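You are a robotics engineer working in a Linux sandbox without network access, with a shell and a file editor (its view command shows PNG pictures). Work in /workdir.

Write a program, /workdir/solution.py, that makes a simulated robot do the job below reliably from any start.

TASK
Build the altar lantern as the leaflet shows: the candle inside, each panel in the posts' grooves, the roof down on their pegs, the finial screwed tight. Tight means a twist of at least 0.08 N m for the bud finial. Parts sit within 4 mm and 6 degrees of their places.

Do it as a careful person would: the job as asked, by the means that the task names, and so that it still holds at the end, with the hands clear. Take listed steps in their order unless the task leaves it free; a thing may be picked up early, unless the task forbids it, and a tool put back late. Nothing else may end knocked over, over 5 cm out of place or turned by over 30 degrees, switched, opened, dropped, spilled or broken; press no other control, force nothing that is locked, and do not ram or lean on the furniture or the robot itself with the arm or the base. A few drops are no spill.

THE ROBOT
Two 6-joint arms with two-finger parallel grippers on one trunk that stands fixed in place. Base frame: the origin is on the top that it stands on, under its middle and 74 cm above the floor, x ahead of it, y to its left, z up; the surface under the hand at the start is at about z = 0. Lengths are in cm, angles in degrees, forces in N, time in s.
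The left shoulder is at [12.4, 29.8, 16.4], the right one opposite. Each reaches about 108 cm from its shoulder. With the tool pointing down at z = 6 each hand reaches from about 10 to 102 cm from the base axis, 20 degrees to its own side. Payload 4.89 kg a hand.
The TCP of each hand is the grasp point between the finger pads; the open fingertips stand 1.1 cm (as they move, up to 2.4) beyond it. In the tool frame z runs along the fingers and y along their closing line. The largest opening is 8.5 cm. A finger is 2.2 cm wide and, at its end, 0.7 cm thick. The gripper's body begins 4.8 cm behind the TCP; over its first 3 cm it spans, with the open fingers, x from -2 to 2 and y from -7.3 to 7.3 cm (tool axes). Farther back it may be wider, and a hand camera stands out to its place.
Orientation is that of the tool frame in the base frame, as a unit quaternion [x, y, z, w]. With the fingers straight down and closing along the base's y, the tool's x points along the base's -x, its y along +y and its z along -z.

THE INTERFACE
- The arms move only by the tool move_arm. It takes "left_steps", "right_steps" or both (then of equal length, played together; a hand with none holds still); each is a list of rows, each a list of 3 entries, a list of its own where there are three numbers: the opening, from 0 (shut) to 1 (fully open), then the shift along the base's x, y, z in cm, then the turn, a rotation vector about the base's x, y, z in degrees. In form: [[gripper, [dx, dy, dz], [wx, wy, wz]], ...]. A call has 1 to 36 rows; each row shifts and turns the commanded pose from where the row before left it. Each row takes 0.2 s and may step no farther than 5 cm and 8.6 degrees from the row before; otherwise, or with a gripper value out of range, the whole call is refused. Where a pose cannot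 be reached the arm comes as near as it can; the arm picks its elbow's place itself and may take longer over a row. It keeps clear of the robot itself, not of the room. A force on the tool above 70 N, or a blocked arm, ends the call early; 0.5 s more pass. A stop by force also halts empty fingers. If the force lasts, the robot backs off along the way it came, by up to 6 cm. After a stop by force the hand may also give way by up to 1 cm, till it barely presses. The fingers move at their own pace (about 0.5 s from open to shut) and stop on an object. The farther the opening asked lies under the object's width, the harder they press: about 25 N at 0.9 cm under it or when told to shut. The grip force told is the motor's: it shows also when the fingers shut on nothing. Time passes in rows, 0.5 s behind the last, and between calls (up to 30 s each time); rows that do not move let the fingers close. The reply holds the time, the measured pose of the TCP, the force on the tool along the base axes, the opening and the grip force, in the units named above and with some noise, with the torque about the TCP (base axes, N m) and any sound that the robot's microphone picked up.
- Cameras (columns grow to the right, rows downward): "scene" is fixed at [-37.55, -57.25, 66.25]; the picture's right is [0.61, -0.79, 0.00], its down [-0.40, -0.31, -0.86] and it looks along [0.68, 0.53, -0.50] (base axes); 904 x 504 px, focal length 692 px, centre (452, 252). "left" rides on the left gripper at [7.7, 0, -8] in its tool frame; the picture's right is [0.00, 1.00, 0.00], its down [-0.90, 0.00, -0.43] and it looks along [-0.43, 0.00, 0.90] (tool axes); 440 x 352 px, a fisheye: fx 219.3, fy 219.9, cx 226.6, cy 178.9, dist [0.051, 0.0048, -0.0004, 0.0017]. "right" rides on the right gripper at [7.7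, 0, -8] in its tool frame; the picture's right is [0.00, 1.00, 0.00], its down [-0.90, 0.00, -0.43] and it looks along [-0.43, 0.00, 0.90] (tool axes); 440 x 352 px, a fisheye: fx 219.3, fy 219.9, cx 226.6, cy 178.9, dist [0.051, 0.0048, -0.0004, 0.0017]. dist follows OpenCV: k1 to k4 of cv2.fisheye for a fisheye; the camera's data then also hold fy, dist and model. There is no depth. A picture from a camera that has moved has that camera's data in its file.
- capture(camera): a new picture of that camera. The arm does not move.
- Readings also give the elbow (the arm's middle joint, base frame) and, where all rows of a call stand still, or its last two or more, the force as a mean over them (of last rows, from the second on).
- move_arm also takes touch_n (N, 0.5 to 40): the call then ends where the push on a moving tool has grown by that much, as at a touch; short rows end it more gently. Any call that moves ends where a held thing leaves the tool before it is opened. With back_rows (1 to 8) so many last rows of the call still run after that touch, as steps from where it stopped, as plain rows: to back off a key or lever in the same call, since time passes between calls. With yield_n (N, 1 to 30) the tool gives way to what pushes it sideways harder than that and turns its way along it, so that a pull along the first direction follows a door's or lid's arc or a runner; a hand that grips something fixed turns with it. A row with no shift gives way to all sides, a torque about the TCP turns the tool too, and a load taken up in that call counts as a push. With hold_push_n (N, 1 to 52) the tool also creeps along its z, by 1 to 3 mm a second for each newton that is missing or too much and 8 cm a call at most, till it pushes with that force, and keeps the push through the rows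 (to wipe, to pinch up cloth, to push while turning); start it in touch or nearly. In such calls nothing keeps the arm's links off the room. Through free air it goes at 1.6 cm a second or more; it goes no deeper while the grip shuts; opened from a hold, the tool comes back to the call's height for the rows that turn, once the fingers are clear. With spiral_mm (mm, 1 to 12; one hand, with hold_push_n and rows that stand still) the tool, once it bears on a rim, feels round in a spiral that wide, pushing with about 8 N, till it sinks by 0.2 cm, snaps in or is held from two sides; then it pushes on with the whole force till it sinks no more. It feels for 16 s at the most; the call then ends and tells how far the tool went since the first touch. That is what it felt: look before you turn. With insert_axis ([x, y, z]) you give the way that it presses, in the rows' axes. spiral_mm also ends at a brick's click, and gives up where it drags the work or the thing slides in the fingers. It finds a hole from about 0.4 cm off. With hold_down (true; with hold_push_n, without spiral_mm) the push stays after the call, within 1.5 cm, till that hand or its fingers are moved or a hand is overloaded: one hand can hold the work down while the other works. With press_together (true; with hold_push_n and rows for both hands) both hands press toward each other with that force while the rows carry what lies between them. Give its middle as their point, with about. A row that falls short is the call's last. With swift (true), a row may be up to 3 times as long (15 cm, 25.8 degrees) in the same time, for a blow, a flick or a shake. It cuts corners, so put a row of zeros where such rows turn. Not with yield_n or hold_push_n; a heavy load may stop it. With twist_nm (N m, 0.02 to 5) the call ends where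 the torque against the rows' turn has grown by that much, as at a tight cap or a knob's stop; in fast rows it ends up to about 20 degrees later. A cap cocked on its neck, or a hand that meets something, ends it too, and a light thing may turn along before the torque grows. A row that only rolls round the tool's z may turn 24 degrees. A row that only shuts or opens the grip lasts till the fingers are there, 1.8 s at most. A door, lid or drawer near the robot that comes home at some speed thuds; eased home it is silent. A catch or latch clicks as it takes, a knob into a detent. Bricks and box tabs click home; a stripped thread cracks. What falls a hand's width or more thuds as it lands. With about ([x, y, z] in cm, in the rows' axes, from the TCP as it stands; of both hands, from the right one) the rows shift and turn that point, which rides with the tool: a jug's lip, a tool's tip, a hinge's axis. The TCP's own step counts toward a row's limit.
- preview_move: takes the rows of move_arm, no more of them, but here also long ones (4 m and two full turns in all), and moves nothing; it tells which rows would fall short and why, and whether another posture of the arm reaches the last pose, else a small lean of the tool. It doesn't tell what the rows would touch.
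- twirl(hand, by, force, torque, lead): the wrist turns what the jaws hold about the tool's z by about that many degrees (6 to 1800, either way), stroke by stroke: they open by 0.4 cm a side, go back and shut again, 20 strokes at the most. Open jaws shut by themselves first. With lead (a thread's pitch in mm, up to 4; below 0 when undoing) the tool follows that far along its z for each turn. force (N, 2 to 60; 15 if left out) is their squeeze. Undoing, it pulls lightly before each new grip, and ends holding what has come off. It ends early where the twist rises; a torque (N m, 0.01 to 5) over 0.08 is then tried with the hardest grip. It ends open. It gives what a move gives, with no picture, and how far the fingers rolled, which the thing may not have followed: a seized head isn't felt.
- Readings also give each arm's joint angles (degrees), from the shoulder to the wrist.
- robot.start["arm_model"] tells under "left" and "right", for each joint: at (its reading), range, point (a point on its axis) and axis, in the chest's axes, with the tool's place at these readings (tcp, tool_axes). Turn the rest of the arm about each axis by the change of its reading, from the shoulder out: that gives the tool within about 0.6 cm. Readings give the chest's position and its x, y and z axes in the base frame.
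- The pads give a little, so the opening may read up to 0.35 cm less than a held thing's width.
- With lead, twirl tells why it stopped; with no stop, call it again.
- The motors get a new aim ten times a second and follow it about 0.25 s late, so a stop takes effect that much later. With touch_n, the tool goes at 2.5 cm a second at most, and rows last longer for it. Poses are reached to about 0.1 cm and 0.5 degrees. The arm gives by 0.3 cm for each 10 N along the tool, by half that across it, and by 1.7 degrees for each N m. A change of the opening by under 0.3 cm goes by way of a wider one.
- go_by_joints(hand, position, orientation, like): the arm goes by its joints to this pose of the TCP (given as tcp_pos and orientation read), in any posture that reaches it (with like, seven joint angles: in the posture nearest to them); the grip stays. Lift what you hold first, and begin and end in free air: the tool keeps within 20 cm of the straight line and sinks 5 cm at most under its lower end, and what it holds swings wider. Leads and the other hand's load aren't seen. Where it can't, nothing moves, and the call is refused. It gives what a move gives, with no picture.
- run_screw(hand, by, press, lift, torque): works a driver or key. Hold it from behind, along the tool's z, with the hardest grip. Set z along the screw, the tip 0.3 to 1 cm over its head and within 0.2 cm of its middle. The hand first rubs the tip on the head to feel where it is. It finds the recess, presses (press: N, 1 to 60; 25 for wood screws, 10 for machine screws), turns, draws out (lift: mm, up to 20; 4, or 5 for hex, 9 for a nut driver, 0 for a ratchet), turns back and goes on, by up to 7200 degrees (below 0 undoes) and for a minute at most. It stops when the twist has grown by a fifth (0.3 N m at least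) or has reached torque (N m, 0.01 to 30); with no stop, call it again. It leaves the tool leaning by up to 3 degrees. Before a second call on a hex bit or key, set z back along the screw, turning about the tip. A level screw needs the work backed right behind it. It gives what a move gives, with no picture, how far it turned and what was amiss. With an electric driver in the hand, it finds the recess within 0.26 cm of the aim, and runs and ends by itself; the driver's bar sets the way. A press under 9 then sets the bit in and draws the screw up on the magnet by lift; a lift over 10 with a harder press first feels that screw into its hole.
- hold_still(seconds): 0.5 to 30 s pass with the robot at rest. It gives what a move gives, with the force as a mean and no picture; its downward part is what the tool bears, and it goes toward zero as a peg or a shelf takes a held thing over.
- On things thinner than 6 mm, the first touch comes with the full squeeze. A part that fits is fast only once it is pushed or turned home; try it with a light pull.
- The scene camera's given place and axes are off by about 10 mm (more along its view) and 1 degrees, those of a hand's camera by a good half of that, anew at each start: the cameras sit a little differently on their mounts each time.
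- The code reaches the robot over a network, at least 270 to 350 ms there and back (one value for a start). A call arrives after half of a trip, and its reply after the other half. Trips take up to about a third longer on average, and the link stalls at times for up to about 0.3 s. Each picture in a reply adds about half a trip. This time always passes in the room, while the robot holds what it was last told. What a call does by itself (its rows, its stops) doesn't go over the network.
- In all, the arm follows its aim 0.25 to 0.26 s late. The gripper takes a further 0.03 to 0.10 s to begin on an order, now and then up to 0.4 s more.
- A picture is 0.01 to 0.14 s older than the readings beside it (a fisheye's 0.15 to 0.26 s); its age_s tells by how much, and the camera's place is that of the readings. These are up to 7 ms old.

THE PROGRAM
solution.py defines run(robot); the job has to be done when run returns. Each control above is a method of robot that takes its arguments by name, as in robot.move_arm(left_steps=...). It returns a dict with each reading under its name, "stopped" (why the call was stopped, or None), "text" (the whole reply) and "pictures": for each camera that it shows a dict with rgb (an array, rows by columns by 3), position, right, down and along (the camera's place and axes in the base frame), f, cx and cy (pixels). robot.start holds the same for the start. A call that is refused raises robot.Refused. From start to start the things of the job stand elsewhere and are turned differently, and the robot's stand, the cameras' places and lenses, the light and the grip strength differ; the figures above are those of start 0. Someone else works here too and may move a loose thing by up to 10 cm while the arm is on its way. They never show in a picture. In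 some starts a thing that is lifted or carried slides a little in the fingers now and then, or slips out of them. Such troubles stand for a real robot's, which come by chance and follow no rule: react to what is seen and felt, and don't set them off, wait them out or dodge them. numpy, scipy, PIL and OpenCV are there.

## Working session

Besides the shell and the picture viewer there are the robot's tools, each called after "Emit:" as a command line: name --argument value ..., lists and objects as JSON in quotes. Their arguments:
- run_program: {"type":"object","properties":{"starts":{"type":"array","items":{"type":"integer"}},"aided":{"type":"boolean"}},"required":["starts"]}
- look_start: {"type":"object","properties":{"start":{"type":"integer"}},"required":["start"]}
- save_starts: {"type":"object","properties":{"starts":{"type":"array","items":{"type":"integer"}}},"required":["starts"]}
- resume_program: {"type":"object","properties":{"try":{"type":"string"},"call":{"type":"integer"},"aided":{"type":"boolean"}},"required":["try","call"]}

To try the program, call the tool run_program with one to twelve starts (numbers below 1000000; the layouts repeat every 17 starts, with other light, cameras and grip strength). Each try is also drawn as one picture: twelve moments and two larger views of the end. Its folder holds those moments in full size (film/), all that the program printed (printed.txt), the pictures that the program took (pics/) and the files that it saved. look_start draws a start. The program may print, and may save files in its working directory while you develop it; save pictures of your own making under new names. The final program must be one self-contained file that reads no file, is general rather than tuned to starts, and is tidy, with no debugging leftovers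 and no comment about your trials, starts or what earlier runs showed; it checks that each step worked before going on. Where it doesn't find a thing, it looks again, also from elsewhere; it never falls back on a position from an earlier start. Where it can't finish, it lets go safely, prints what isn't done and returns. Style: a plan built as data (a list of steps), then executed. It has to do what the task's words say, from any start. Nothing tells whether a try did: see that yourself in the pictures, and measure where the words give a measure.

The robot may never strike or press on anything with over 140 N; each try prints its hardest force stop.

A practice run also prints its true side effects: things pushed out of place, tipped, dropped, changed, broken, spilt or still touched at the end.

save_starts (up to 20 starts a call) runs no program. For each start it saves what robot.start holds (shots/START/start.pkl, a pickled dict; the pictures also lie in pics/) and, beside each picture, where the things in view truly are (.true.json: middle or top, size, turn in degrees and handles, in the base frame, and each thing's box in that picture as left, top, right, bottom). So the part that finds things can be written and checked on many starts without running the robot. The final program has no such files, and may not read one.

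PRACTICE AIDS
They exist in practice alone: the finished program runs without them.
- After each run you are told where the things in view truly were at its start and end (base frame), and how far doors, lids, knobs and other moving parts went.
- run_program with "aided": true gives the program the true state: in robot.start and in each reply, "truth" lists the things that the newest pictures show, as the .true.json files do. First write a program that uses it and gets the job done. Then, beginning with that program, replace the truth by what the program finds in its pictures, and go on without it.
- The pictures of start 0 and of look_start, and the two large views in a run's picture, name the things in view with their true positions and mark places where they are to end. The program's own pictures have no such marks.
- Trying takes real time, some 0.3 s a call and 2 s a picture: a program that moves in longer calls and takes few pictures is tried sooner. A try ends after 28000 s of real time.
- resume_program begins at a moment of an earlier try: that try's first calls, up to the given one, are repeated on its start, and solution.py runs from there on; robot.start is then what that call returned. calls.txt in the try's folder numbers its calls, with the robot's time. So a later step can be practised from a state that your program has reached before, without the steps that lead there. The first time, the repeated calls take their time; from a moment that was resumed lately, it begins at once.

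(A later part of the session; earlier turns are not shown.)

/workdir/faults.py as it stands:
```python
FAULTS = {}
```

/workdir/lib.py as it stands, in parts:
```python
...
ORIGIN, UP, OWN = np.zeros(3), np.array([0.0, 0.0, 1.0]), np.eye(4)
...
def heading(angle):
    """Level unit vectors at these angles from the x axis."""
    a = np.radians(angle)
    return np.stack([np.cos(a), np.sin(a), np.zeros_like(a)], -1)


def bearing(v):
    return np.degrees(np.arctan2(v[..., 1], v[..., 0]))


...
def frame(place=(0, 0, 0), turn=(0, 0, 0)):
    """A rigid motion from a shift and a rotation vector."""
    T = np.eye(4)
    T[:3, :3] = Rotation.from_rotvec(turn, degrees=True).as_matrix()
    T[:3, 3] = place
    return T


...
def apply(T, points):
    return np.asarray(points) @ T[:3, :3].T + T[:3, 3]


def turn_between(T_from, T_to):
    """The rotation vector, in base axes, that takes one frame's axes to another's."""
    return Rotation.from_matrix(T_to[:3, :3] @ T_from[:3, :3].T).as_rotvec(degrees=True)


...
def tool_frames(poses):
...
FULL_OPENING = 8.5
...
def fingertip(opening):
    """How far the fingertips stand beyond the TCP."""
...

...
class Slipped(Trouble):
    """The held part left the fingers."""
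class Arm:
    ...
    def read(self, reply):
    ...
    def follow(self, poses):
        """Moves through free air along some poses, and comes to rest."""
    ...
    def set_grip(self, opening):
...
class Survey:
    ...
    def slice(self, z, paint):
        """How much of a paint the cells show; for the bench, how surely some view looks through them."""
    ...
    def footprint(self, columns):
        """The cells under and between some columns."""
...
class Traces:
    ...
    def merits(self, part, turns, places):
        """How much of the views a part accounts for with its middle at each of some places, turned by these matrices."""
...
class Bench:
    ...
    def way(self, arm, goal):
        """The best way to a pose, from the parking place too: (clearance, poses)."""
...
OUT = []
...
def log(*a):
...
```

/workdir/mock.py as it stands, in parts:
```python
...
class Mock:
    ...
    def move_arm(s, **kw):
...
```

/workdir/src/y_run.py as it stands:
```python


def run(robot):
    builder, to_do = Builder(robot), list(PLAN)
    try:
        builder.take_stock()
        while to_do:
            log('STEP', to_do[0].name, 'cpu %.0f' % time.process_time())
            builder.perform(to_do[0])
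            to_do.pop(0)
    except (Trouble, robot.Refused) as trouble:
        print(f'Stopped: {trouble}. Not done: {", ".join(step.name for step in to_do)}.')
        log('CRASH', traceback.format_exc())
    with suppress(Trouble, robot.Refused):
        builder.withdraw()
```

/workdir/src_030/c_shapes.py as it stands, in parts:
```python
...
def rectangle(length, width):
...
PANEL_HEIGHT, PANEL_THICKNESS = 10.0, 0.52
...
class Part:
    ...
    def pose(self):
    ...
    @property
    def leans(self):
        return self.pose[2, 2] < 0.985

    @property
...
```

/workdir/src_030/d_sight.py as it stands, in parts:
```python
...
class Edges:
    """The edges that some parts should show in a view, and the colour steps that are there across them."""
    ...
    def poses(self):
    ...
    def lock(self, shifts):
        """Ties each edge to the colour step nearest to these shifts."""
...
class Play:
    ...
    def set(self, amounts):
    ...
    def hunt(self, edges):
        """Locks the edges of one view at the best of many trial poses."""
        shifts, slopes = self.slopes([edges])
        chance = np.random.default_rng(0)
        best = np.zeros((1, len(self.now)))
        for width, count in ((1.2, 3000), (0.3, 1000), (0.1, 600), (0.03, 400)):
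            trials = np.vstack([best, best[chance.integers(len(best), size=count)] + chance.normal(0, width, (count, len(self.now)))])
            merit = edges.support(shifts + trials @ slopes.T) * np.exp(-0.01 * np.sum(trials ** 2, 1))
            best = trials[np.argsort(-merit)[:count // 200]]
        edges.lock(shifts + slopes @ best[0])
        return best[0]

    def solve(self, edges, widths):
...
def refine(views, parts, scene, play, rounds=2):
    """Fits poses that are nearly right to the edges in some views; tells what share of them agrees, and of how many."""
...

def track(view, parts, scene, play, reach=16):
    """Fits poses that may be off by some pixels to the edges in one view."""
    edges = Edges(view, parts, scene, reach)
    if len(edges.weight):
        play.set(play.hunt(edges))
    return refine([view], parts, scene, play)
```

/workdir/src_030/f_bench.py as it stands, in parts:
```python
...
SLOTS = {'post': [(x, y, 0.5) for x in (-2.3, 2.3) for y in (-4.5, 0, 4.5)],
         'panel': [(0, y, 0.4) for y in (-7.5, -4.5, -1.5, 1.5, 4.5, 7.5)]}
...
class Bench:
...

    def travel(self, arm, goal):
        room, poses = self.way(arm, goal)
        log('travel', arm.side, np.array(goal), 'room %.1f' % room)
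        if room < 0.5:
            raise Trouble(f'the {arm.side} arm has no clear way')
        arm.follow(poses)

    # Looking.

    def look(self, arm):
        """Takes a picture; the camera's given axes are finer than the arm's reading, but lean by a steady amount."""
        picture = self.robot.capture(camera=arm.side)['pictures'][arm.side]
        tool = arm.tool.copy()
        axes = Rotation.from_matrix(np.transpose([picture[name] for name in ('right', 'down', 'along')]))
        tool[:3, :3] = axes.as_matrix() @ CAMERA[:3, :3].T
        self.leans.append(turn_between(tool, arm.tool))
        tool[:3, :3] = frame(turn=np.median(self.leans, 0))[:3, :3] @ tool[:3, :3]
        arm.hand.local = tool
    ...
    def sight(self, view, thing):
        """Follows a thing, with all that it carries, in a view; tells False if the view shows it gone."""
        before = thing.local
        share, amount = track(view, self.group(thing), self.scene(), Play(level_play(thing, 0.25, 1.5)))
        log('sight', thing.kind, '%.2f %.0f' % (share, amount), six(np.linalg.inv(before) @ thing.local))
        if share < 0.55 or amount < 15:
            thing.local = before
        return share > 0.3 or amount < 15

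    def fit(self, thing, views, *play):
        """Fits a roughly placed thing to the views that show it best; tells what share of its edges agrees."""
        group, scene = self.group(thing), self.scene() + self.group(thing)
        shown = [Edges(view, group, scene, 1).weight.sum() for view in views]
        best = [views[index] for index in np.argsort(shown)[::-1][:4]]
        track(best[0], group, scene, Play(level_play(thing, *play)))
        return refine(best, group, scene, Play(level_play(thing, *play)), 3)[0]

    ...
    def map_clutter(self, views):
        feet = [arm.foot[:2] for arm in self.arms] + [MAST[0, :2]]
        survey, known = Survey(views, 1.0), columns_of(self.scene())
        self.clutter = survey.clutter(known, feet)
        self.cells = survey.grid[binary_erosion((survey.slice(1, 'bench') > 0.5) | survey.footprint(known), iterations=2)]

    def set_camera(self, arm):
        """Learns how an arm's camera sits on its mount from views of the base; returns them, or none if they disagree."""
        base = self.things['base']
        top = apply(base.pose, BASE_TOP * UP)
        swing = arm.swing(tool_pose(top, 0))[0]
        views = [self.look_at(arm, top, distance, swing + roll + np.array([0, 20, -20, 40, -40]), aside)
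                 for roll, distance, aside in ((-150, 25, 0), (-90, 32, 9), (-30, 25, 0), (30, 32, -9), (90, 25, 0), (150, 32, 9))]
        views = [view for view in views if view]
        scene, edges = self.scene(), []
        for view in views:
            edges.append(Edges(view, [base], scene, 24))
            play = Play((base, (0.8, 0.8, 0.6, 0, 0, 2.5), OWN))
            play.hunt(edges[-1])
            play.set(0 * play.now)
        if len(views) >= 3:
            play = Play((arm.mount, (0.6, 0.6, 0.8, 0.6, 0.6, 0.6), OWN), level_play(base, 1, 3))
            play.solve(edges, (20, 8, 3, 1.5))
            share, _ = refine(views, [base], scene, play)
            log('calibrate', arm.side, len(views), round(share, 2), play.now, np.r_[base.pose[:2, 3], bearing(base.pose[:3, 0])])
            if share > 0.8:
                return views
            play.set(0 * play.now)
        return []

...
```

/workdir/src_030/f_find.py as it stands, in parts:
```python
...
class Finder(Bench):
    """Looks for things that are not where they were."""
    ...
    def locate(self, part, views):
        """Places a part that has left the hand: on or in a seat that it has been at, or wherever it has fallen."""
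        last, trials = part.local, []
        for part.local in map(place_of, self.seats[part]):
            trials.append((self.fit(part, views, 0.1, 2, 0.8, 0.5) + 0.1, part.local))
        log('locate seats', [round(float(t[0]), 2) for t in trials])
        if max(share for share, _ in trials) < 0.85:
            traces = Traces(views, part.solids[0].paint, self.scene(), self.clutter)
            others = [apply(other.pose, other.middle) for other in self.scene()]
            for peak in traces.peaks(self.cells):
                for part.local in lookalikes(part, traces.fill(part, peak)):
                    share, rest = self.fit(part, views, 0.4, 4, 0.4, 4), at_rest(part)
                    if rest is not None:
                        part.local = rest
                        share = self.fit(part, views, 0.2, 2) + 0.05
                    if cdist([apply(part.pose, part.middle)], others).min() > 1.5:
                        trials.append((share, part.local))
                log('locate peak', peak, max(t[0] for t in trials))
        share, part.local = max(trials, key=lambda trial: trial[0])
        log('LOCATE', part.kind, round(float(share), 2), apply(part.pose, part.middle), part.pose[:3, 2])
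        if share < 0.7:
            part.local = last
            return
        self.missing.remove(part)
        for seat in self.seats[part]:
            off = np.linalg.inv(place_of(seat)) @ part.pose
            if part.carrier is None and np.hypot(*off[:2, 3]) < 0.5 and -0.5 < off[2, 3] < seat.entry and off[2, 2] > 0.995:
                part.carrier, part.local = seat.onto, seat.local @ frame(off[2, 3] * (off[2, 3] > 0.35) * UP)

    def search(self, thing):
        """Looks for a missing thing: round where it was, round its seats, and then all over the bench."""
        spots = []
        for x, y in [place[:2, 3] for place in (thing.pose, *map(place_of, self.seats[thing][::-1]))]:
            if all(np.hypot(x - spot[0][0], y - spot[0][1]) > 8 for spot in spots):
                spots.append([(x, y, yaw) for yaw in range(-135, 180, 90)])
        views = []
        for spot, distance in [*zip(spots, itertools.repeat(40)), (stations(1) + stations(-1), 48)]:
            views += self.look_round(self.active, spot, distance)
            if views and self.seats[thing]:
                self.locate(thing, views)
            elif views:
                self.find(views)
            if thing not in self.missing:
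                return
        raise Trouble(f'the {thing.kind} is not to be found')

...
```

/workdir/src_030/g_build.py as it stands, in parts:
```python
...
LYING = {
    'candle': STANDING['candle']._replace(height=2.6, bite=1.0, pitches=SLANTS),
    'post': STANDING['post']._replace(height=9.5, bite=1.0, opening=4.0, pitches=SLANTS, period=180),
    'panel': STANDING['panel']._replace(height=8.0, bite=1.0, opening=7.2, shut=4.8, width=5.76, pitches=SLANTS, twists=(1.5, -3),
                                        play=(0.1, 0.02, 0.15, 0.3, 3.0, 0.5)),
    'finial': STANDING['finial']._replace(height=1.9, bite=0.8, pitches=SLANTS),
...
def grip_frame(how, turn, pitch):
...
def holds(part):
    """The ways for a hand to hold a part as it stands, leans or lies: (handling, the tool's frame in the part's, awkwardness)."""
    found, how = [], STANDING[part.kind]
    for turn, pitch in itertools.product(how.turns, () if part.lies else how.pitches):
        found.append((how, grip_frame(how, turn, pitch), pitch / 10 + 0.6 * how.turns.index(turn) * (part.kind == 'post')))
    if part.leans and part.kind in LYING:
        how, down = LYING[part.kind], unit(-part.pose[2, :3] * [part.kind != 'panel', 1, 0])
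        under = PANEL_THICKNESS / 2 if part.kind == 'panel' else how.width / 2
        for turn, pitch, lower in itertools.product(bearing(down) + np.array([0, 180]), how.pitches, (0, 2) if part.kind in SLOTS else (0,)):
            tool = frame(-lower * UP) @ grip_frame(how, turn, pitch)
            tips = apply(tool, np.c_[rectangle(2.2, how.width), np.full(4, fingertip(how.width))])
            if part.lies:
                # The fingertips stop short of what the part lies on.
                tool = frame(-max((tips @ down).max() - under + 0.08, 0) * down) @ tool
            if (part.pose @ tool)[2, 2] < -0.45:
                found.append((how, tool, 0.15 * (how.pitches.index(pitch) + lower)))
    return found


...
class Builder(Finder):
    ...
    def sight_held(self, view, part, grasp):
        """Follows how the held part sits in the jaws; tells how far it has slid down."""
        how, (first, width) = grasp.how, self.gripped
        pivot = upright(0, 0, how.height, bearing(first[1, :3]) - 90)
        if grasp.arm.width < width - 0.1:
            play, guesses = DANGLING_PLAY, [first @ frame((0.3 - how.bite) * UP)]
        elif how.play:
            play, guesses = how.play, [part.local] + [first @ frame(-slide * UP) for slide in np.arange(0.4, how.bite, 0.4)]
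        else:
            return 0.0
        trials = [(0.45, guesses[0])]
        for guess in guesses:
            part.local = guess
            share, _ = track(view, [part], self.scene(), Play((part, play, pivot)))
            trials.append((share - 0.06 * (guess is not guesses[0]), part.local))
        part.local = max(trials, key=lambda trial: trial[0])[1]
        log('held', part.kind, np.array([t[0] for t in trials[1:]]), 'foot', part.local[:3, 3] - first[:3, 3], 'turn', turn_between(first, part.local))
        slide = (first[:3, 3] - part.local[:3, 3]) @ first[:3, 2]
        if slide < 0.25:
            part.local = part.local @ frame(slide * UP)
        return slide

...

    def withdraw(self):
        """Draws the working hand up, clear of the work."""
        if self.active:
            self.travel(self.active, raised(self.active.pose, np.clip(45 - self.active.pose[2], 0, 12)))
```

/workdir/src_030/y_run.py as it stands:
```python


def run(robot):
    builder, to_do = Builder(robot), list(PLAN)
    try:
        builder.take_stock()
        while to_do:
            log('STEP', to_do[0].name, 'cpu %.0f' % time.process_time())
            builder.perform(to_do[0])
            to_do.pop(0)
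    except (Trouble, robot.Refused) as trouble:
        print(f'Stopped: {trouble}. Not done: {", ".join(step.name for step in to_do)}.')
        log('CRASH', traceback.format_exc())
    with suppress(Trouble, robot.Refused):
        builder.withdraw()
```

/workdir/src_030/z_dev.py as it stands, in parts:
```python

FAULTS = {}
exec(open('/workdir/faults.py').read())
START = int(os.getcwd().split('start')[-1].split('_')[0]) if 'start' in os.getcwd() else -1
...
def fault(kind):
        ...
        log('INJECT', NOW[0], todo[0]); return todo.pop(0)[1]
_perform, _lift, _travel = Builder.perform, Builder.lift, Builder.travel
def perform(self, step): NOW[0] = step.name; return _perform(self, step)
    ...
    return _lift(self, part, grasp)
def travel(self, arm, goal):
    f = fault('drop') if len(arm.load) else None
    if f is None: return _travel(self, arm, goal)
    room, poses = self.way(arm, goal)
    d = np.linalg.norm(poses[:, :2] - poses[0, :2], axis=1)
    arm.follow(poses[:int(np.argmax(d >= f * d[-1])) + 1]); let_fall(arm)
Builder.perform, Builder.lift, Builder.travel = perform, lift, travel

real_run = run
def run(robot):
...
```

```bash
cd /workdir; export OMP_NUM_THREADS=1; python3 - <<'E'
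import re
def sub(f, old, new, n=1):
    s=open(f).read(); assert s.count(old)>=1, (f, old); open(f,'w').write(s.replace(old,new))
sub('src/d_sight.py','''        """Locks the edges of one view at the best of many trial poses."""
        shifts, slopes = self.slopes([edges])
        chance = np.random.default_rng(0)
        best = np.zeros((1, len(self.now)))
        for width, count in ((1.2, 3000), (0.3, 1000), (0.1, 600), (0.03, 400)):
            trials = np.vstack([best, best[chance.integers(len(best), size=count)] + chance.normal(0, width, (count, len(self.now)))])
            merit = edges.support(shifts + trials @ slopes.T) * np.exp(-0.01 * np.sum(trials ** 2, 1))
            best = trials[np.argsort(-merit)[:count // 200]]
        edges.lock(shifts + slopes @ best[0])
        return best[0]
''','''        """Locks the edges of some views at the best of many trial poses."""
        models = [(e, *self.slopes([e])) for e in edges]
        chance = np.random.default_rng(0)
        best = np.zeros((1, len(self.now)))
        for width, count in ((1.2, 3000), (0.3, 1000), (0.1, 600), (0.03, 400)):
            parents = best[chance.integers(len(best), size=count)]
            trials = np.vstack([best, parents + chance.normal(0, width, parents.shape)])
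            support = sum(e.support(shifts + trials @ slopes.T) for e, shifts, slopes in models)
            best = trials[np.argsort(-support * np.exp(-0.01 * np.sum(trials ** 2, 1)))[:count // 200]]
        for e, shifts, slopes in models:
            e.lock(shifts + slopes @ best[0])
        return best[0]
''')
sub('src/d_sight.py','''def track(view, parts, scene, play, reach=16):
    """Fits poses that may be off by some pixels to the edges in one view."""
    edges = Edges(view, parts, scene, reach)
    if len(edges.weight):
        play.set(play.hunt(edges))
    return refine([view], parts, scene, play)''','''def track(views, parts, scene, play):
    """Fits poses that may be off by some pixels to the edges in some views."""
    play.set(play.hunt([Edges(view, parts, scene, 16) for view in views]))
    return refine(views, parts, scene, play)''')
sub('src/f_bench.py','track(view, self.group','track([view], self.group')
sub('src/f_bench.py','track(best[0], group','track(best, group')
sub('src/f_bench.py','play.hunt(edges[-1])','play.hunt(edges[-1:])')
sub('src/g_build.py','track(view, [part]','track([view], [part]')
sub('src/f_bench.py','''        self.cells = survey.grid[binary_erosion((survey.slice(1, 'bench') > 0.5) | survey.footprint(known), iterations=2)]
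''','''        bench = binary_erosion((survey.slice(1, 'bench') > 0.5) | survey.footprint(known), iterations=2)
        self.cells = survey.grid[bench & (survey.grid[..., 0] > -1)]
''')
sub('src/c_shapes.py','''    def leans(self):
        return self.pose[2, 2] < 0.985
''','''    def astray(self):
        """Whether it leans, or belongs in a slot and stands in none."""
        return self.pose[2, 2] < 0.985 or (self.carrier is None and self.kind in ('post', 'panel'))
''')
s=open('src/g_build.py').read().replace('part.leans','part.astray')
old=s[s.index("        how, down = LYING[part.kind]"):s.index("            if (part.pose @ tool)[2, 2] < -0.45")]
new='''        how = LYING[part.kind]
        down = np.copysign(1, -part.pose[2, 1]) * heading(90) if part.kind == 'panel' else heading(bearing(-part.pose[2]))
        under = (PANEL_THICKNESS if part.kind == 'panel' else how.width) / 2
        lowers = (0, 2) if part.kind in SLOTS else (0,)
        for turn, pitch, lower in itertools.product(bearing(down) + np.array([0, 180]), how.pitches, lowers):
            tool = frame(-lower * UP) @ grip_frame(how, turn, pitch)
            # The fingertips stop short of what the part lies or leans on.
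            tips = apply(tool, np.c_[rectangle(2.2, how.width), np.full(4, fingertip(how.width))])
            beyond = down * np.sign(tool[:3, 2] @ down + 0.01)
            tool = frame(-max((tips @ beyond).max() - under + 0.08, 0) * beyond) @ tool
'''
s=s.replace(old,new)
w=s[s.index("\n    def withdraw(self):"):]
s=s.replace(w,'')
open('src/g_build.py','w').write(s)
sub('src/f_bench.py','''        arm.follow(poses)

    # Looking.
''','''        arm.follow(poses)
'''+w+'''
    # Looking.
''')
sub('src/f_find.py','''        views = []
        for spot, distance in''','''        if not len(self.active.load):
            self.withdraw()
            self.active.set_grip(FULL_OPENING)
        views = []
        for spot, distance in''')
sub('src/f_find.py','''                    if cdist([apply(part.pose, part.middle)], others).min() > 1.5:
''','''                    middle = apply(part.pose, [part.middle])
                    if cdist(middle, others).min() > 1.0 and traces.merits(part, part.pose[None, :3, :3], middle) > 0:
''')
E
./build.sh src/y_run.py src/z_dev.py; python3 t27.py 329; python3 t25.py 329 308 309 325 323 307 306 p306 p304 | grep -A1 true | grep -v '^--'; cat t21.py
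```

```text
329 (0.4, 4, 0.4, 4) fit 0.67 [30.64 16.59  6.86] [-0.01  0.29  0.96] [-1.   -0.02 -0.  ]
329 (0.2, 3, 0.2, 3) fit 0.61 [30.59 16.56  6.88] [0.   0.3  0.95] [-1.   -0.01  0.01]
329 true (30.7, 16.7, 7.0) peaks [31.37 15.53  3.38] [20.53 -5.17  5.08] [ -8.   -17.67   4.5 ]
   fill [30.79 16.44  7.04] [0.02 0.31 0.95] 23.9 fit 0.67 [30.64 16.59  6.86] [-0.01  0.29  0.96] 23.1
308 true (37.5, 25.6, 6.4) peaks [38.   24.98  3.53] [37.45 -7.96  1.64] [ 32.86 -15.04   1.66]
   fill [37.32 25.84  6.91] [-0.04  0.43  0.9 ] 31.6 fit 0.82 [37.49 25.59  6.4 ] [-0.02  0.34  0.94] 34.1
309 true (36.1, 14.3, 3.8) peaks [37.34 13.15  2.81] [-1.   -9.19  7.  ] [36.52 11.42 10.  ]
   fill [35.87 15.36  3.27] [-0.34  0.93 -0.15] 116.3 fit 0.90 [36.2  14.27  3.76] [-0.38  0.88 -0.29] 113.7
325 true (36.5, 12.5, 2.5) peaks [37.07 15.24  3.96] [35.28  8.3   1.61] [ 28.8 -15.    1.5]
   fill [36.68 13.58  2.61] [0.04 1.   0.01] 119.3 fit 0.82 [36.49 12.27  2.61] [ 0.04  1.   -0.  ] 118.3
323 true (26, 2, 0.3) peaks [25.93  1.09  1.55] [13.  -9.   4.5] [32. -4.  3.]
   fill [25.46  0.71  0.38] [-0.46 -0.89 -0.  ] 174.4 fit 0.99 [25.45  0.68  0.25] [-0.48 -0.88  0.01] 172.1
307 true (40.2, 2, 0.9) peaks [39.54  5.14  1.25] [-9.05 -9.11  2.92] [-11.18 -46.72   1.4 ]
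   fill [40.23  2.27  0.98] [-0.13  0.99  0.01] 97.4 fit 0.76 [40.16  1.96  0.94] [-0.17  0.98  0.01] 93.9
306 true (24.4, 0.7, 0.3) peaks [25.01  1.99  1.55] [15.17 -7.1   4.94] [32. -4.  3.]
   fill [24.49  0.76  0.44] [-0.51 -0.86  0.03] 167.6 fit 0.99 [24.42  0.73  0.26] [-0.5  -0.86  0.01] 168.4
p306 true (31.3, 7.3, 1.4) peaks [32.01  9.03  2.47] [15.52 -7.56  4.5 ] [29.65  2.68  0.5 ]
   fill [31.17  7.25  1.31] [0.61 0.77 0.18] 159.8 fit 1.00 [31.34  7.33  1.38] [0.6  0.79 0.15] 155.5
p304 true (3.2, 5.9, 1.0) peaks [6.18 6.33 1.19] [-11.   -12.31   0.5 ] [-10.89 -25.83   0.61]
   fill [4.15 5.9  1.31] [ 0.99  0.11 -0.06] 69.5 fit 0.63 [4.07 6.   1.02] [ 0.98  0.17 -0.09] 62.6
from mock import *
for run in sys.argv[1:]:
    b,part,V=final_state(run); b.locate(part,V); print(run,[l for l in L if 'LOCATE' in l][-1])
    if part in b.missing: continue
    def move(part,seat):
        g=b.approach(part,seat); print('  move',g.arm.side,pose_of(part.pose@g.local).round(0),'->',pose_of(place_of(seat,g.spin)@g.local).round(0),[l for l in L if l.startswith('grasps')][-1][-30:],L[-2][-14:]); part.carrier,part.local=seat.onto,seat.local@upright(0,0,0,g.spin)
    b.move=move; t=time.time()
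    try: b.stand_up(part)
    except Trouble as e: print('  ',e); print(*[l[:150] for l in L[-8:] if 'prev' not in l],sep='\n')
    print('  time %.0f'%(time.time()-t),flush=True)
```

```bash
cd /workdir; export OMP_NUM_THREADS=1; python3 - <<'E'
s=open('src/z_dev.py').read()
s=s.replace('''def travel(self, arm, goal):
''','''def travel(self, arm, goal):
    k = fault('carry') if len(arm.load) else None
    if k is not None:
        k, side = k
        poses = self.way(arm, goal)[1][:k + 2] + np.r_[side * heading(arm.pose[3] + 90), 0, 0, 0]; F = [arm.aim, *tool_frames(poses)]
        steps = [[(arm.grip if i < k else min(arm.width + 0.8, 8.5)) / 8.5, (U[:3, 3] - T[:3, 3]).tolist(), turn_between(T, U).tolist()] for i, (T, U) in enumerate(zip(F, F[1:]))]
        arm.read(self.robot.move_arm(**{arm.side + '_steps': steps})); arm.aim = arm.tool.copy(); log('   dropped at', arm.pose, arm.reply['stopped'])
        arm.set_grip(arm.grip); raise Slipped('it slipped out of the fingers')
''')
s=s.replace('''_perform, _lift''','''_locate = Finder.locate
def locate(self, part, views):
    _locate(self, part, views); c = apply(part.pose, part.middle)
    T = [t for t in self.active.reply.get('truth', []) + OUT[-1].get('shot', []) if part.kind in t['name'] and 'rack' not in t['name'] and 'centre' in t]
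    if T:
        t = min(T, key=lambda t: np.linalg.norm(c - t['centre'])); log('   TRUE', t['centre'], 'tilt', t.get('tilt'), 'off %.2f' % np.linalg.norm(c - t['centre']), 'found' if part not in self.missing else 'NOT found', 'carrier', part.carrier and part.carrier.kind)
Finder.locate = locate
_perform, _lift''',1)
open('src/z_dev.py','w').write(s)
import random
random.seed(1)
F={}
for st in range(800,806):
    F[st]={f'panel {n}':[('carry',(random.choice([0,1,1,2,2,3]),round(random.uniform(-0.9,0.9),2)))] for n in range(1,7)}
open('faults.py','w').write('FAULTS = '+repr(F)+'\n')
E
sed -i 's/if share < 0.7:/if share < 0.65:/' src/f_find.py; cat faults.py; ./build.sh src/y_run.py src/z_dev.py; cat summ.py
```

```text
FAULTS = {800: {'panel 1': [('carry', (1, 0.12))], 'panel 2': [('carry', (0, -0.44))], 'panel 3': [('carry', (2, 0.47))], 'panel 4': [('carry', (2, 0.27))], 'panel 5': [('carry', (1, -0.73))], 'panel 6': [('carry', (0, 0.71))]}, 801: {'panel 1': [('carry', (2, -0.12))], 'panel 2': [('carry', (0, 0.35))], 'panel 3': [('carry', (1, 0.4))], 'panel 4': [('carry', (1, 0.16))], 'panel 5': [('carry', (0, 0.72))], 'panel 6': [('carry', (0, -0.86))]}, 802: {'panel 1': [('carry', (3, 0.07))], 'panel 2': [('carry', (2, 0.34))], 'panel 3': [('carry', (2, 0.41))], 'panel 4': [('carry', (2, -0.5))], 'panel 5': [('carry', (2, 0.79))], 'panel 6': [('carry', (2, -0.48))]}, 803: {'panel 1': [('carry', (1, 0.32))], 'panel 2': [('carry', (2, 0.81))], 'panel 3': [('carry', (0, -0.15))], 'panel 4': [('carry', (2, 0.76))], 'panel 5': [('carry', (0, -0.57))], 'panel 6': [('carry', (3, 0.65))]}, 804: {'panel 1': [('carry', (0, 0.44))], 'panel 2': [('carry', (3, 0.85))], 'panel 3': [('carry', (2, 0.79))], 'panel 4': [('carry', (2, 0.01))], 'panel 5': [('carry', (3, -0.56))], 'panel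 6': [('carry', (1, 0.16))]}, 805: {'panel 1': [('carry', (2, 0.62))], 'panel 2': [('carry', (2, -0.19))], 'panel 3': [('carry', (0, -0.04))], 'panel 4': [('carry', (3, 0.54))], 'panel 5': [('carry', (2, 0.3))], 'panel 6': [('carry', (1, 0.09))]}}
import sys, glob, re
for pat in sys.argv[1:]:
  for d in sorted(glob.glob(f'runs/{pat}*')):
    L=open(d+'/log.txt').read().split('\n'); out=[]; cur=None; cpu=''
    for l in L:
        if l.startswith('STEP'): cur=[l[5:].split(' cpu')[0].replace('panel ','L').replace('post ','P'),0,0,'']; out.append(cur); cpu=l.split('cpu')[-1]
        elif cur is None: continue
        elif l.startswith('approach') or l.startswith('upright'): cur[3]=l.split()[1][0]
        elif l.startswith('PROBE'): cur[1]+=1
        elif l.startswith('PUSHED'): cur[2]+=1
        elif l.startswith('find') : cur[0]+='?'
        elif l.startswith('TROUBLE') : cur[0]+='!'
        elif l.startswith('CRASH') : cur[0]+='CRASH'
    print(d[5:], ' '.join(f"{n}{a}" + (f"({p},{q})" if p>1 or q else '') for n,p,q,a in out), 'cpu', cpu)
```

Emit:
run_program --starts '[800,801,802,803,804,805]' --aided true

```text
start 800: the program ran to its end; ended at 1666 s after 892 calls; force stops 0; side effects: none; picture: runs/033_start800/film.png
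truly, at the start (base frame, cm): lantern base middle [30.3, -14.9, 2.0], turned -180.0 degrees; battery candle middle [12.6, -24.7, 3.1], turned -28.0 degrees; lantern post middle [7.7, 16.8, 7.0], turned 13.0 degrees; pierced panel middle [31.7, 25.5, 5.4], turned -12.0 degrees; lantern post middle [12.2, 17.9, 7.0], turned 13.0 degrees; pierced panel middle [31.1, 22.5, 5.4], turned -12.0 degrees; lantern post middle [8.8, 12.4, 7.0], turned 13.0 degrees; pierced panel middle [30.4, 19.6, 5.4], turned -12.0 degrees; lantern post middle [13.2, 13.5, 7.0], turned 13.0 degrees; pierced panel middle [29.8, 16.7, 5.4], turned -12.0 degrees; lantern post middle [9.8, 8.1, 7.0], turned 13.0 degrees; pierced panel middle [29.2, 13.7, 5.4], turned -12.0 degrees; lantern post middle [14.3, 9.1, 7.0], turned 13.0 degrees; pierced panel middle [28.6, 10.8, 5.4], turned -12.0 degrees; lantern roof middle [31.0, -34.6, 3.2], turned 90.0 degrees; bud finial middle [26.9, 1.0, 2.1], turned -39.0 degrees
truly, at the end (base frame, cm): lantern base middle [30.4, -14.9, 2.0], turned -180.0 degrees; battery candle middle [30.4, -15.0, 6.3], turned 3.0 degrees; lantern post middle [27.0, -9.2, 7.8], turned 120.0 degrees; pierced panel middle [33.8, 25.5, 5.7], turned -13.0 degrees; lantern post middle [33.7, -20.6, 7.8], turned -60.0 degrees; pierced panel middle [39.7, 20.0, 1.4], turned -176.0 degrees; lantern post middle [33.6, -9.2, 7.8], turned 60.0 degrees; pierced panel middle [25.5, -17.9, 8.2], turned -60.0 degrees; lantern post middle [27.1, -20.7, 7.8], turned -120.0 degrees; pierced panel middle [25.4, -12.1, 8.2], turned 60.0 degrees; lantern post middle [37.0, -14.9, 7.8], turned 1.0 degrees; pierced panel middle [30.4, -9.2, 8.2], turned 1.0 degrees; lantern post middle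 [23.8, -15.0, 7.8], turned -180.0 degrees; pierced panel middle [35.3, -12.1, 8.2], turned -60.0 degrees; lantern roof middle [31.0, -34.6, 3.2], turned 90.0 degrees; bud finial middle [26.9, 1.0, 2.1], turned -39.0 degrees
panel 1: it slipped out of the fingers
panel 1: the panel slid in the fingers
panel 2: it slipped out of the fingers
panel 3: it slipped out of the fingers
panel 4: it slipped out of the fingers
panel 4: the fingers did not get the panel
panel 4: the fingers did not get the panel
panel 5: it slipped out of the fingers
panel 5: the fingers did not get the panel
panel 5: the fingers did not get the panel
panel 5: the fingers did not get the panel
panel 5: no arm can take the panel to its place
Stopped: panel 5 failed 5 times. Not done: panel 5, panel 6, roof, finial on its stud, finial tight.

start 801: the program ran to its end; ended at 2059 s after 1049 calls; force stops 0; side effects: none; picture: runs/033_start801/film.png
truly, at the start (base frame, cm): lantern base middle [19.9, 5.3, 2.0], turned 147.0 degrees; battery candle middle [14.4, -11.6, 3.1], turned -33.0 degrees; lantern post middle [14.6, 30.4, 7.0], turned -5.0 degrees; pierced panel middle [37.5, 27.0, 5.4], turned 1.0 degrees; lantern post middle [19.1, 30.0, 7.0], turned -5.0 degrees; pierced panel middle [37.5, 24.0, 5.4], turned 1.0 degrees; lantern post middle [14.2, 25.9, 7.0], turned -5.0 degrees; pierced panel middle [37.5, 21.0, 5.4], turned 1.0 degrees; lantern post middle [18.7, 25.5, 7.0], turned -5.0 degrees; pierced panel middle [37.5, 18.0, 5.4], turned 1.0 degrees; lantern post middle [13.7, 21.4, 7.0], turned -6.0 degrees; pierced panel middle [37.6, 15.0, 5.4], turned 1.0 degrees; lantern post middle [18.3, 21.0, 7.0], turned -5.0 degrees; pierced panel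 middle [37.6, 12.0, 5.4], turned 1.0 degrees; lantern roof middle [30.3, -23.7, 3.2], turned 175.0 degrees; bud finial middle [37.3, -7.8, 2.1], turned -20.0 degrees
truly, at the end (base frame, cm): lantern base middle [20.1, 5.1, 2.0], turned 147.0 degrees; battery candle middle [20.1, 5.1, 6.3], turned -9.0 degrees; pierced panel middle [22.8, 0.1, 8.2], turned 28.0 degrees; lantern post middle [19.8, -1.5, 7.8], turned -93.0 degrees; pierced panel middle [17.1, 0.3, 8.2], turned -32.0 degrees; lantern post middle [26.0, 8.2, 7.8], turned 27.0 degrees; pierced panel middle [14.4, 5.3, 8.2], turned 88.0 degrees; lantern post middle [14.2, 2.1, 7.8], turned -153.0 degrees; pierced panel middle [17.4, 10.2, 8.2], turned 28.0 degrees; lantern post middle [25.7, 1.6, 7.8], turned -33.0 degrees; pierced panel middle [23.2, 10.0, 8.2], turned -32.0 degrees; lantern post middle [14.5, 8.7, 7.8], turned 148.0 degrees; pierced panel middle [25.8, 4.9, 8.2], turned 88.0 degrees; lantern roof middle [20.1, 5.1, 16.5], turned -152.0 degrees; bud finial middle [20.1, 5.1, 20.6], turned 8.0 degrees; post block middle [16.5, 25.8, 1.2], turned -95.0 degrees
panel 1: it slipped out of the fingers
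panel 2: it slipped out of the fingers
panel 3: it slipped out of the fingers
panel 4: it slipped out of the fingers
panel 4: the fingers did not get the panel
panel 5: it slipped out of the fingers
panel 6: it slipped out of the fingers
panel 6: the fingers met something by the panel
panel 6: the fingers did not get the panel

start 802: the program ran to its end; ended at 1082 s after 541 calls; force stops 0; side effects: none; picture: runs/033_start802/film.png
truly, at the start (base frame, cm): lantern base middle [37.2, 2.0, 2.0], turned -92.0 degrees; battery candle middle [21.3, 5.9, 3.1], turned -15.0 degrees; lantern post middle [13.9, 24.2, 7.0], turned 16.0 degrees; pierced panel middle [29.6, 29.4, 5.4], turned 23.0 degrees; lantern post middle [18.4, 25.5, 7.0], turned 16.0 degrees; pierced panel middle [30.8, 26.6, 5.4], turned 23.0 degrees; lantern post middle [15.2, 19.9, 7.0], turned 16.0 degrees; pierced panel middle [32.0, 23.8, 5.4], turned 23.0 degrees; lantern post middle [19.6, 21.2, 7.0], turned 16.0 degrees; pierced panel middle [33.2, 21.1, 5.4], turned 23.0 degrees; lantern post middle [16.5, 15.5, 7.0], turned 16.0 degrees; pierced panel middle [34.4, 18.3, 5.4], turned 23.0 degrees; lantern post middle [20.9, 16.8, 7.0], turned 16.0 degrees; pierced panel middle [35.6, 15.6, 5.4], turned 23.0 degrees; lantern roof middle [34.9, -30.3, 3.2], turned -154.0 degrees; bud finial middle [20.4, -10.7, 2.1], turned 87.0 degrees
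truly, at the end (base frame, cm): lantern base middle [37.3, 2.0, 2.0], turned -92.0 degrees; battery candle middle [37.3, 2.1, 6.3], turned -47.0 degrees; lantern post middle [37.5, 8.6, 7.8], turned 88.0 degrees; pierced panel middle [29.4, 29.4, 5.4], turned 21.0 degrees; lantern post middle [37.1, -4.6, 7.8], turned -91.0 degrees; pierced panel middle [30.4, 26.6, 5.4], turned 21.0 degrees; lantern post middle [43.1, 5.2, 7.8], turned 28.0 degrees; pierced panel middle [31.4, 24.0, 5.4], turned 21.0 degrees; lantern post middle [31.5, -1.1, 7.8], turned -152.0 degrees; pierced panel middle [32.6, 21.0, 5.4], turned 21.0 degrees; lantern post middle [42.9, -1.4, 7.8], turned -31.0 degrees; pierced panel middle [16.9, 1.1, 0.3], turned 45.0 degrees; lantern post middle [31.7, 5.5, 7.8], turned 150.0 degrees; pierced panel middle [43.0, 1.9, 8.2], turned 88.0 degrees; lantern roof middle [34.9, -30.3, 3.2], turned -154.0 degrees; bud finial middle [20.4, -10.7, 2.1], turned 87.0 degrees
panel 1: it slipped out of the fingers
panel 2: it slipped out of the fingers
panel 2: no arm can take the panel to its place
panel 2: no arm can take the panel to its place
panel 2: no arm can take the panel to its place
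panel 2: no arm can take the panel to its place
Stopped: panel 2 failed 5 times. Not done: panel 2, panel 3, panel 4, panel 5, panel 6, roof, finial on its stud, finial tight.

start 803: the program ran to its end; ended at 1034 s after 552 calls; force stops 0; side effects: none; picture: runs/033_start803/film.png
truly, at the start (base frame, cm): lantern base middle [38.0, -1.2, 2.0], turned 1.0 degrees; battery candle middle [24.5, -10.9, 3.1], turned -25.0 degrees; lantern post middle [20.3, 20.7, 7.0], turned 14.0 degrees; pierced panel middle [39.1, 34.8, 5.4], turned 0.0 degrees; lantern post middle [24.8, 21.8, 7.0], turned 14.0 degrees; pierced panel middle [39.1, 31.8, 5.4], turned 0.0 degrees; lantern post middle [21.4, 16.3, 7.0], turned 14.0 degrees; pierced panel middle [39.1, 28.8, 5.4], turned 0.0 degrees; lantern post middle [25.9, 17.5, 7.0], turned 14.0 degrees; pierced panel middle [39.1, 25.8, 5.4], turned 0.0 degrees; lantern post middle [22.5, 12.0, 7.0], turned 14.0 degrees; pierced panel middle [39.1, 22.8, 5.4], turned 0.0 degrees; lantern post middle [26.9, 13.1, 7.0], turned 14.0 degrees; pierced panel middle [39.1, 19.8, 5.4], turned 0.0 degrees; lantern roof middle [39.6, -23.7, 3.2], turned -86.0 degrees; bud finial middle [22.9, -26.6, 2.1], turned -91.0 degrees
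truly, at the end (base frame, cm): lantern base middle [38.1, -1.3, 2.0], turned 0.0 degrees; battery candle middle [38.1, -1.2, 6.3], turned 2.0 degrees; lantern post middle [34.8, 4.5, 7.8], turned 119.0 degrees; pierced panel middle [39.0, 34.9, 5.4], turned 0.0 degrees; lantern post middle [41.3, -7.0, 7.8], turned -60.0 degrees; pierced panel middle [39.0, 31.9, 5.4], turned 0.0 degrees; lantern post middle [41.4, 4.4, 7.8], turned 60.0 degrees; pierced panel middle [39.1, 23.9, 2.5], turned 0.0 degrees; lantern post middle [34.7, -6.9, 7.8], turned -120.0 degrees; pierced panel middle [33.1, 1.7, 8.2], turned -121.0 degrees; lantern post middle [44.7, -1.3, 7.8], turned 0.0 degrees; pierced panel middle [38.1, 4.4, 8.2], turned -1.0 degrees; lantern post middle [31.4, -1.2, 7.8], turned 180.0 degrees; pierced panel middle [43.0, 1.5, 8.2], turned -60.0 degrees; lantern roof middle [39.6, -23.7, 3.2], turned -86.0 degrees; bud finial middle [22.9, -26.6, 2.1], turned -91.0 degrees
panel 1: it slipped out of the fingers
panel 2: it slipped out of the fingers
panel 3: it slipped out of the fingers
panel 4: it slipped out of the fingers
panel 4: no arm can take the panel to its place
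panel 4: no arm can take the panel to its place
panel 4: no arm can take the panel to its place
panel 4: no arm can take the panel to its place
Stopped: panel 4 failed 5 times. Not done: panel 4, panel 5, panel 6, roof, finial on its stud, finial tight.

start 804: the program ran to its end; ended at 986 s after 544 calls; force stops 0; side effects: none; picture: runs/033_start804/film.png
truly, at the start (base frame, cm): lantern base middle [23.0, 8.7, 2.0], turned -179.0 degrees; battery candle middle [5.6, -22.2, 3.1], turned -159.0 degrees; lantern post middle [23.5, 35.0, 7.0], turned 0.0 degrees; pierced panel middle [38.4, 29.2, 5.4], turned 0.0 degrees; lantern post middle [28.1, 35.0, 7.0], turned 0.0 degrees; pierced panel middle [38.4, 26.2, 5.4], turned 0.0 degrees; lantern post middle [23.5, 30.5, 7.0], turned 0.0 degrees; pierced panel middle [38.4, 23.2, 5.4], turned 0.0 degrees; lantern post middle [28.1, 30.5, 7.0], turned 0.0 degrees; pierced panel middle [38.4, 20.2, 5.4], turned 0.0 degrees; lantern post middle [23.5, 26.0, 7.0], turned 0.0 degrees; pierced panel middle [38.4, 17.2, 5.4], turned 0.0 degrees; lantern post middle [28.1, 26.0, 7.0], turned 0.0 degrees; pierced panel middle [38.4, 14.2, 5.4], turned 0.0 degrees; lantern roof middle [30.2, -16.0, 3.2], turned -36.0 degrees; bud finial middle [29.1, -32.7, 2.1], turned 146.0 degrees
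truly, at the end (base frame, cm): lantern base middle [23.1, 8.8, 2.0], turned -179.0 degrees; battery candle middle [23.1, 8.7, 6.3], turned -128.0 degrees; lantern post middle [19.7, 14.4, 7.8], turned 120.0 degrees; pierced panel middle [38.4, 29.1, 5.4], turned 0.0 degrees; lantern post middle [26.4, 3.1, 7.8], turned -60.0 degrees; pierced panel middle [38.4, 26.1, 5.4], turned 0.0 degrees; lantern post middle [26.3, 14.5, 7.8], turned 61.0 degrees; pierced panel middle [38.4, 23.1, 5.4], turned 0.0 degrees; lantern post middle [19.9, 3.0, 7.8], turned -119.0 degrees; pierced panel middle [38.4, 20.4, 5.4], turned 0.0 degrees; lantern post middle [29.7, 8.9, 7.8], turned 0.0 degrees; pierced panel middle [38.3, 19.3, 7.1], turned 0.0 degrees; lantern post middle [16.5, 8.7, 7.8], turned -180.0 degrees; pierced panel middle [28.0, 11.7, 8.2], turned -59.0 degrees; lantern roof middle [30.2, -16.0, 3.2], turned -36.0 degrees; bud finial middle [29.1, -32.7, 2.1], turned 146.0 degrees
panel 1: it slipped out of the fingers
panel 2: it slipped out of the fingers
panel 2: the fingers did not get the panel
panel 2: the fingers did not get the panel
panel 2: the fingers did not get the panel
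panel 2: the fingers did not get the panel
Stopped: panel 2 failed 5 times. Not done: panel 2, panel 3, panel 4, panel 5, panel 6, roof, finial on its stud, finial tight.

start 805: the program ran to its end; ended at 901 s after 509 calls; force stops 0; side effects: none; picture: runs/033_start805/film.png
truly, at the start (base frame, cm): lantern base middle [19.9, -6.9, 2.0], turned -177.0 degrees; battery candle middle [19.7, -36.9, 3.1], turned 171.0 degrees; lantern post middle [18.7, 23.8, 7.0], turned -7.0 degrees; pierced panel middle [33.4, 26.7, 5.4], turned -7.0 degrees; lantern post middle [23.3, 23.2, 7.0], turned -7.0 degrees; pierced panel middle [33.0, 23.7, 5.4], turned -7.0 degrees; lantern post middle [18.2, 19.3, 7.0], turned -7.0 degrees; pierced panel middle [32.7, 20.8, 5.4], turned -7.0 degrees; lantern post middle [22.8, 18.8, 7.0], turned -7.0 degrees; pierced panel middle [32.3, 17.8, 5.4], turned -7.0 degrees; lantern post middle [17.7, 14.8, 7.0], turned -7.0 degrees; pierced panel middle [32.0, 14.8, 5.4], turned -7.0 degrees; lantern post middle [22.3, 14.3, 7.0], turned -7.0 degrees; pierced panel middle [31.6, 11.8, 5.4], turned -7.0 degrees; lantern roof middle [32.5, -29.1, 3.2], turned -85.0 degrees; bud finial middle [4.8, -20.0, 2.1], turned -156.0 degrees
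truly, at the end (base frame, cm): lantern base middle [19.9, -6.9, 2.0], turned -177.0 degrees; battery candle middle [19.9, -7.0, 6.3], turned -153.0 degrees; lantern post middle [16.3, -1.4, 7.8], turned 123.0 degrees; pierced panel middle [33.3, 26.7, 5.4], turned -6.0 degrees; lantern post middle [23.5, -12.4, 7.8], turned -57.0 degrees; pierced panel middle [32.9, 23.7, 5.4], turned -6.0 degrees; lantern post middle [22.9, -1.0, 7.8], turned 63.0 degrees; pierced panel middle [32.6, 20.8, 5.4], turned -6.0 degrees; lantern post middle [16.9, -12.8, 7.8], turned -116.0 degrees; pierced panel middle [32.3, 17.7, 5.4], turned -6.0 degrees; lantern post middle [26.5, -6.6, 7.8], turned 3.0 degrees; pierced panel middle [19.6, -1.3, 8.2], turned 3.0 degrees; lantern post middle [13.3, -7.3, 7.8], turned -177.0 degrees; pierced panel middle [24.7, -3.8, 8.2], turned -57.0 degrees; lantern roof middle [32.5, -29.1, 3.2], turned -85.0 degrees; bud finial middle [4.8, -20.0, 2.1], turned -156.0 degrees
panel 1: it slipped out of the fingers
panel 2: it slipped out of the fingers
panel 3: it slipped out of the fingers
panel 3: the right arm has no clear way
panel 3: the right arm has no clear way
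panel 3: the right arm has no clear way
panel 3: the right arm has no clear way
Stopped: panel 3 failed 5 times. Not done: panel 3, panel 4, panel 5, panel 6, roof, finial on its stud, finial tight.
```

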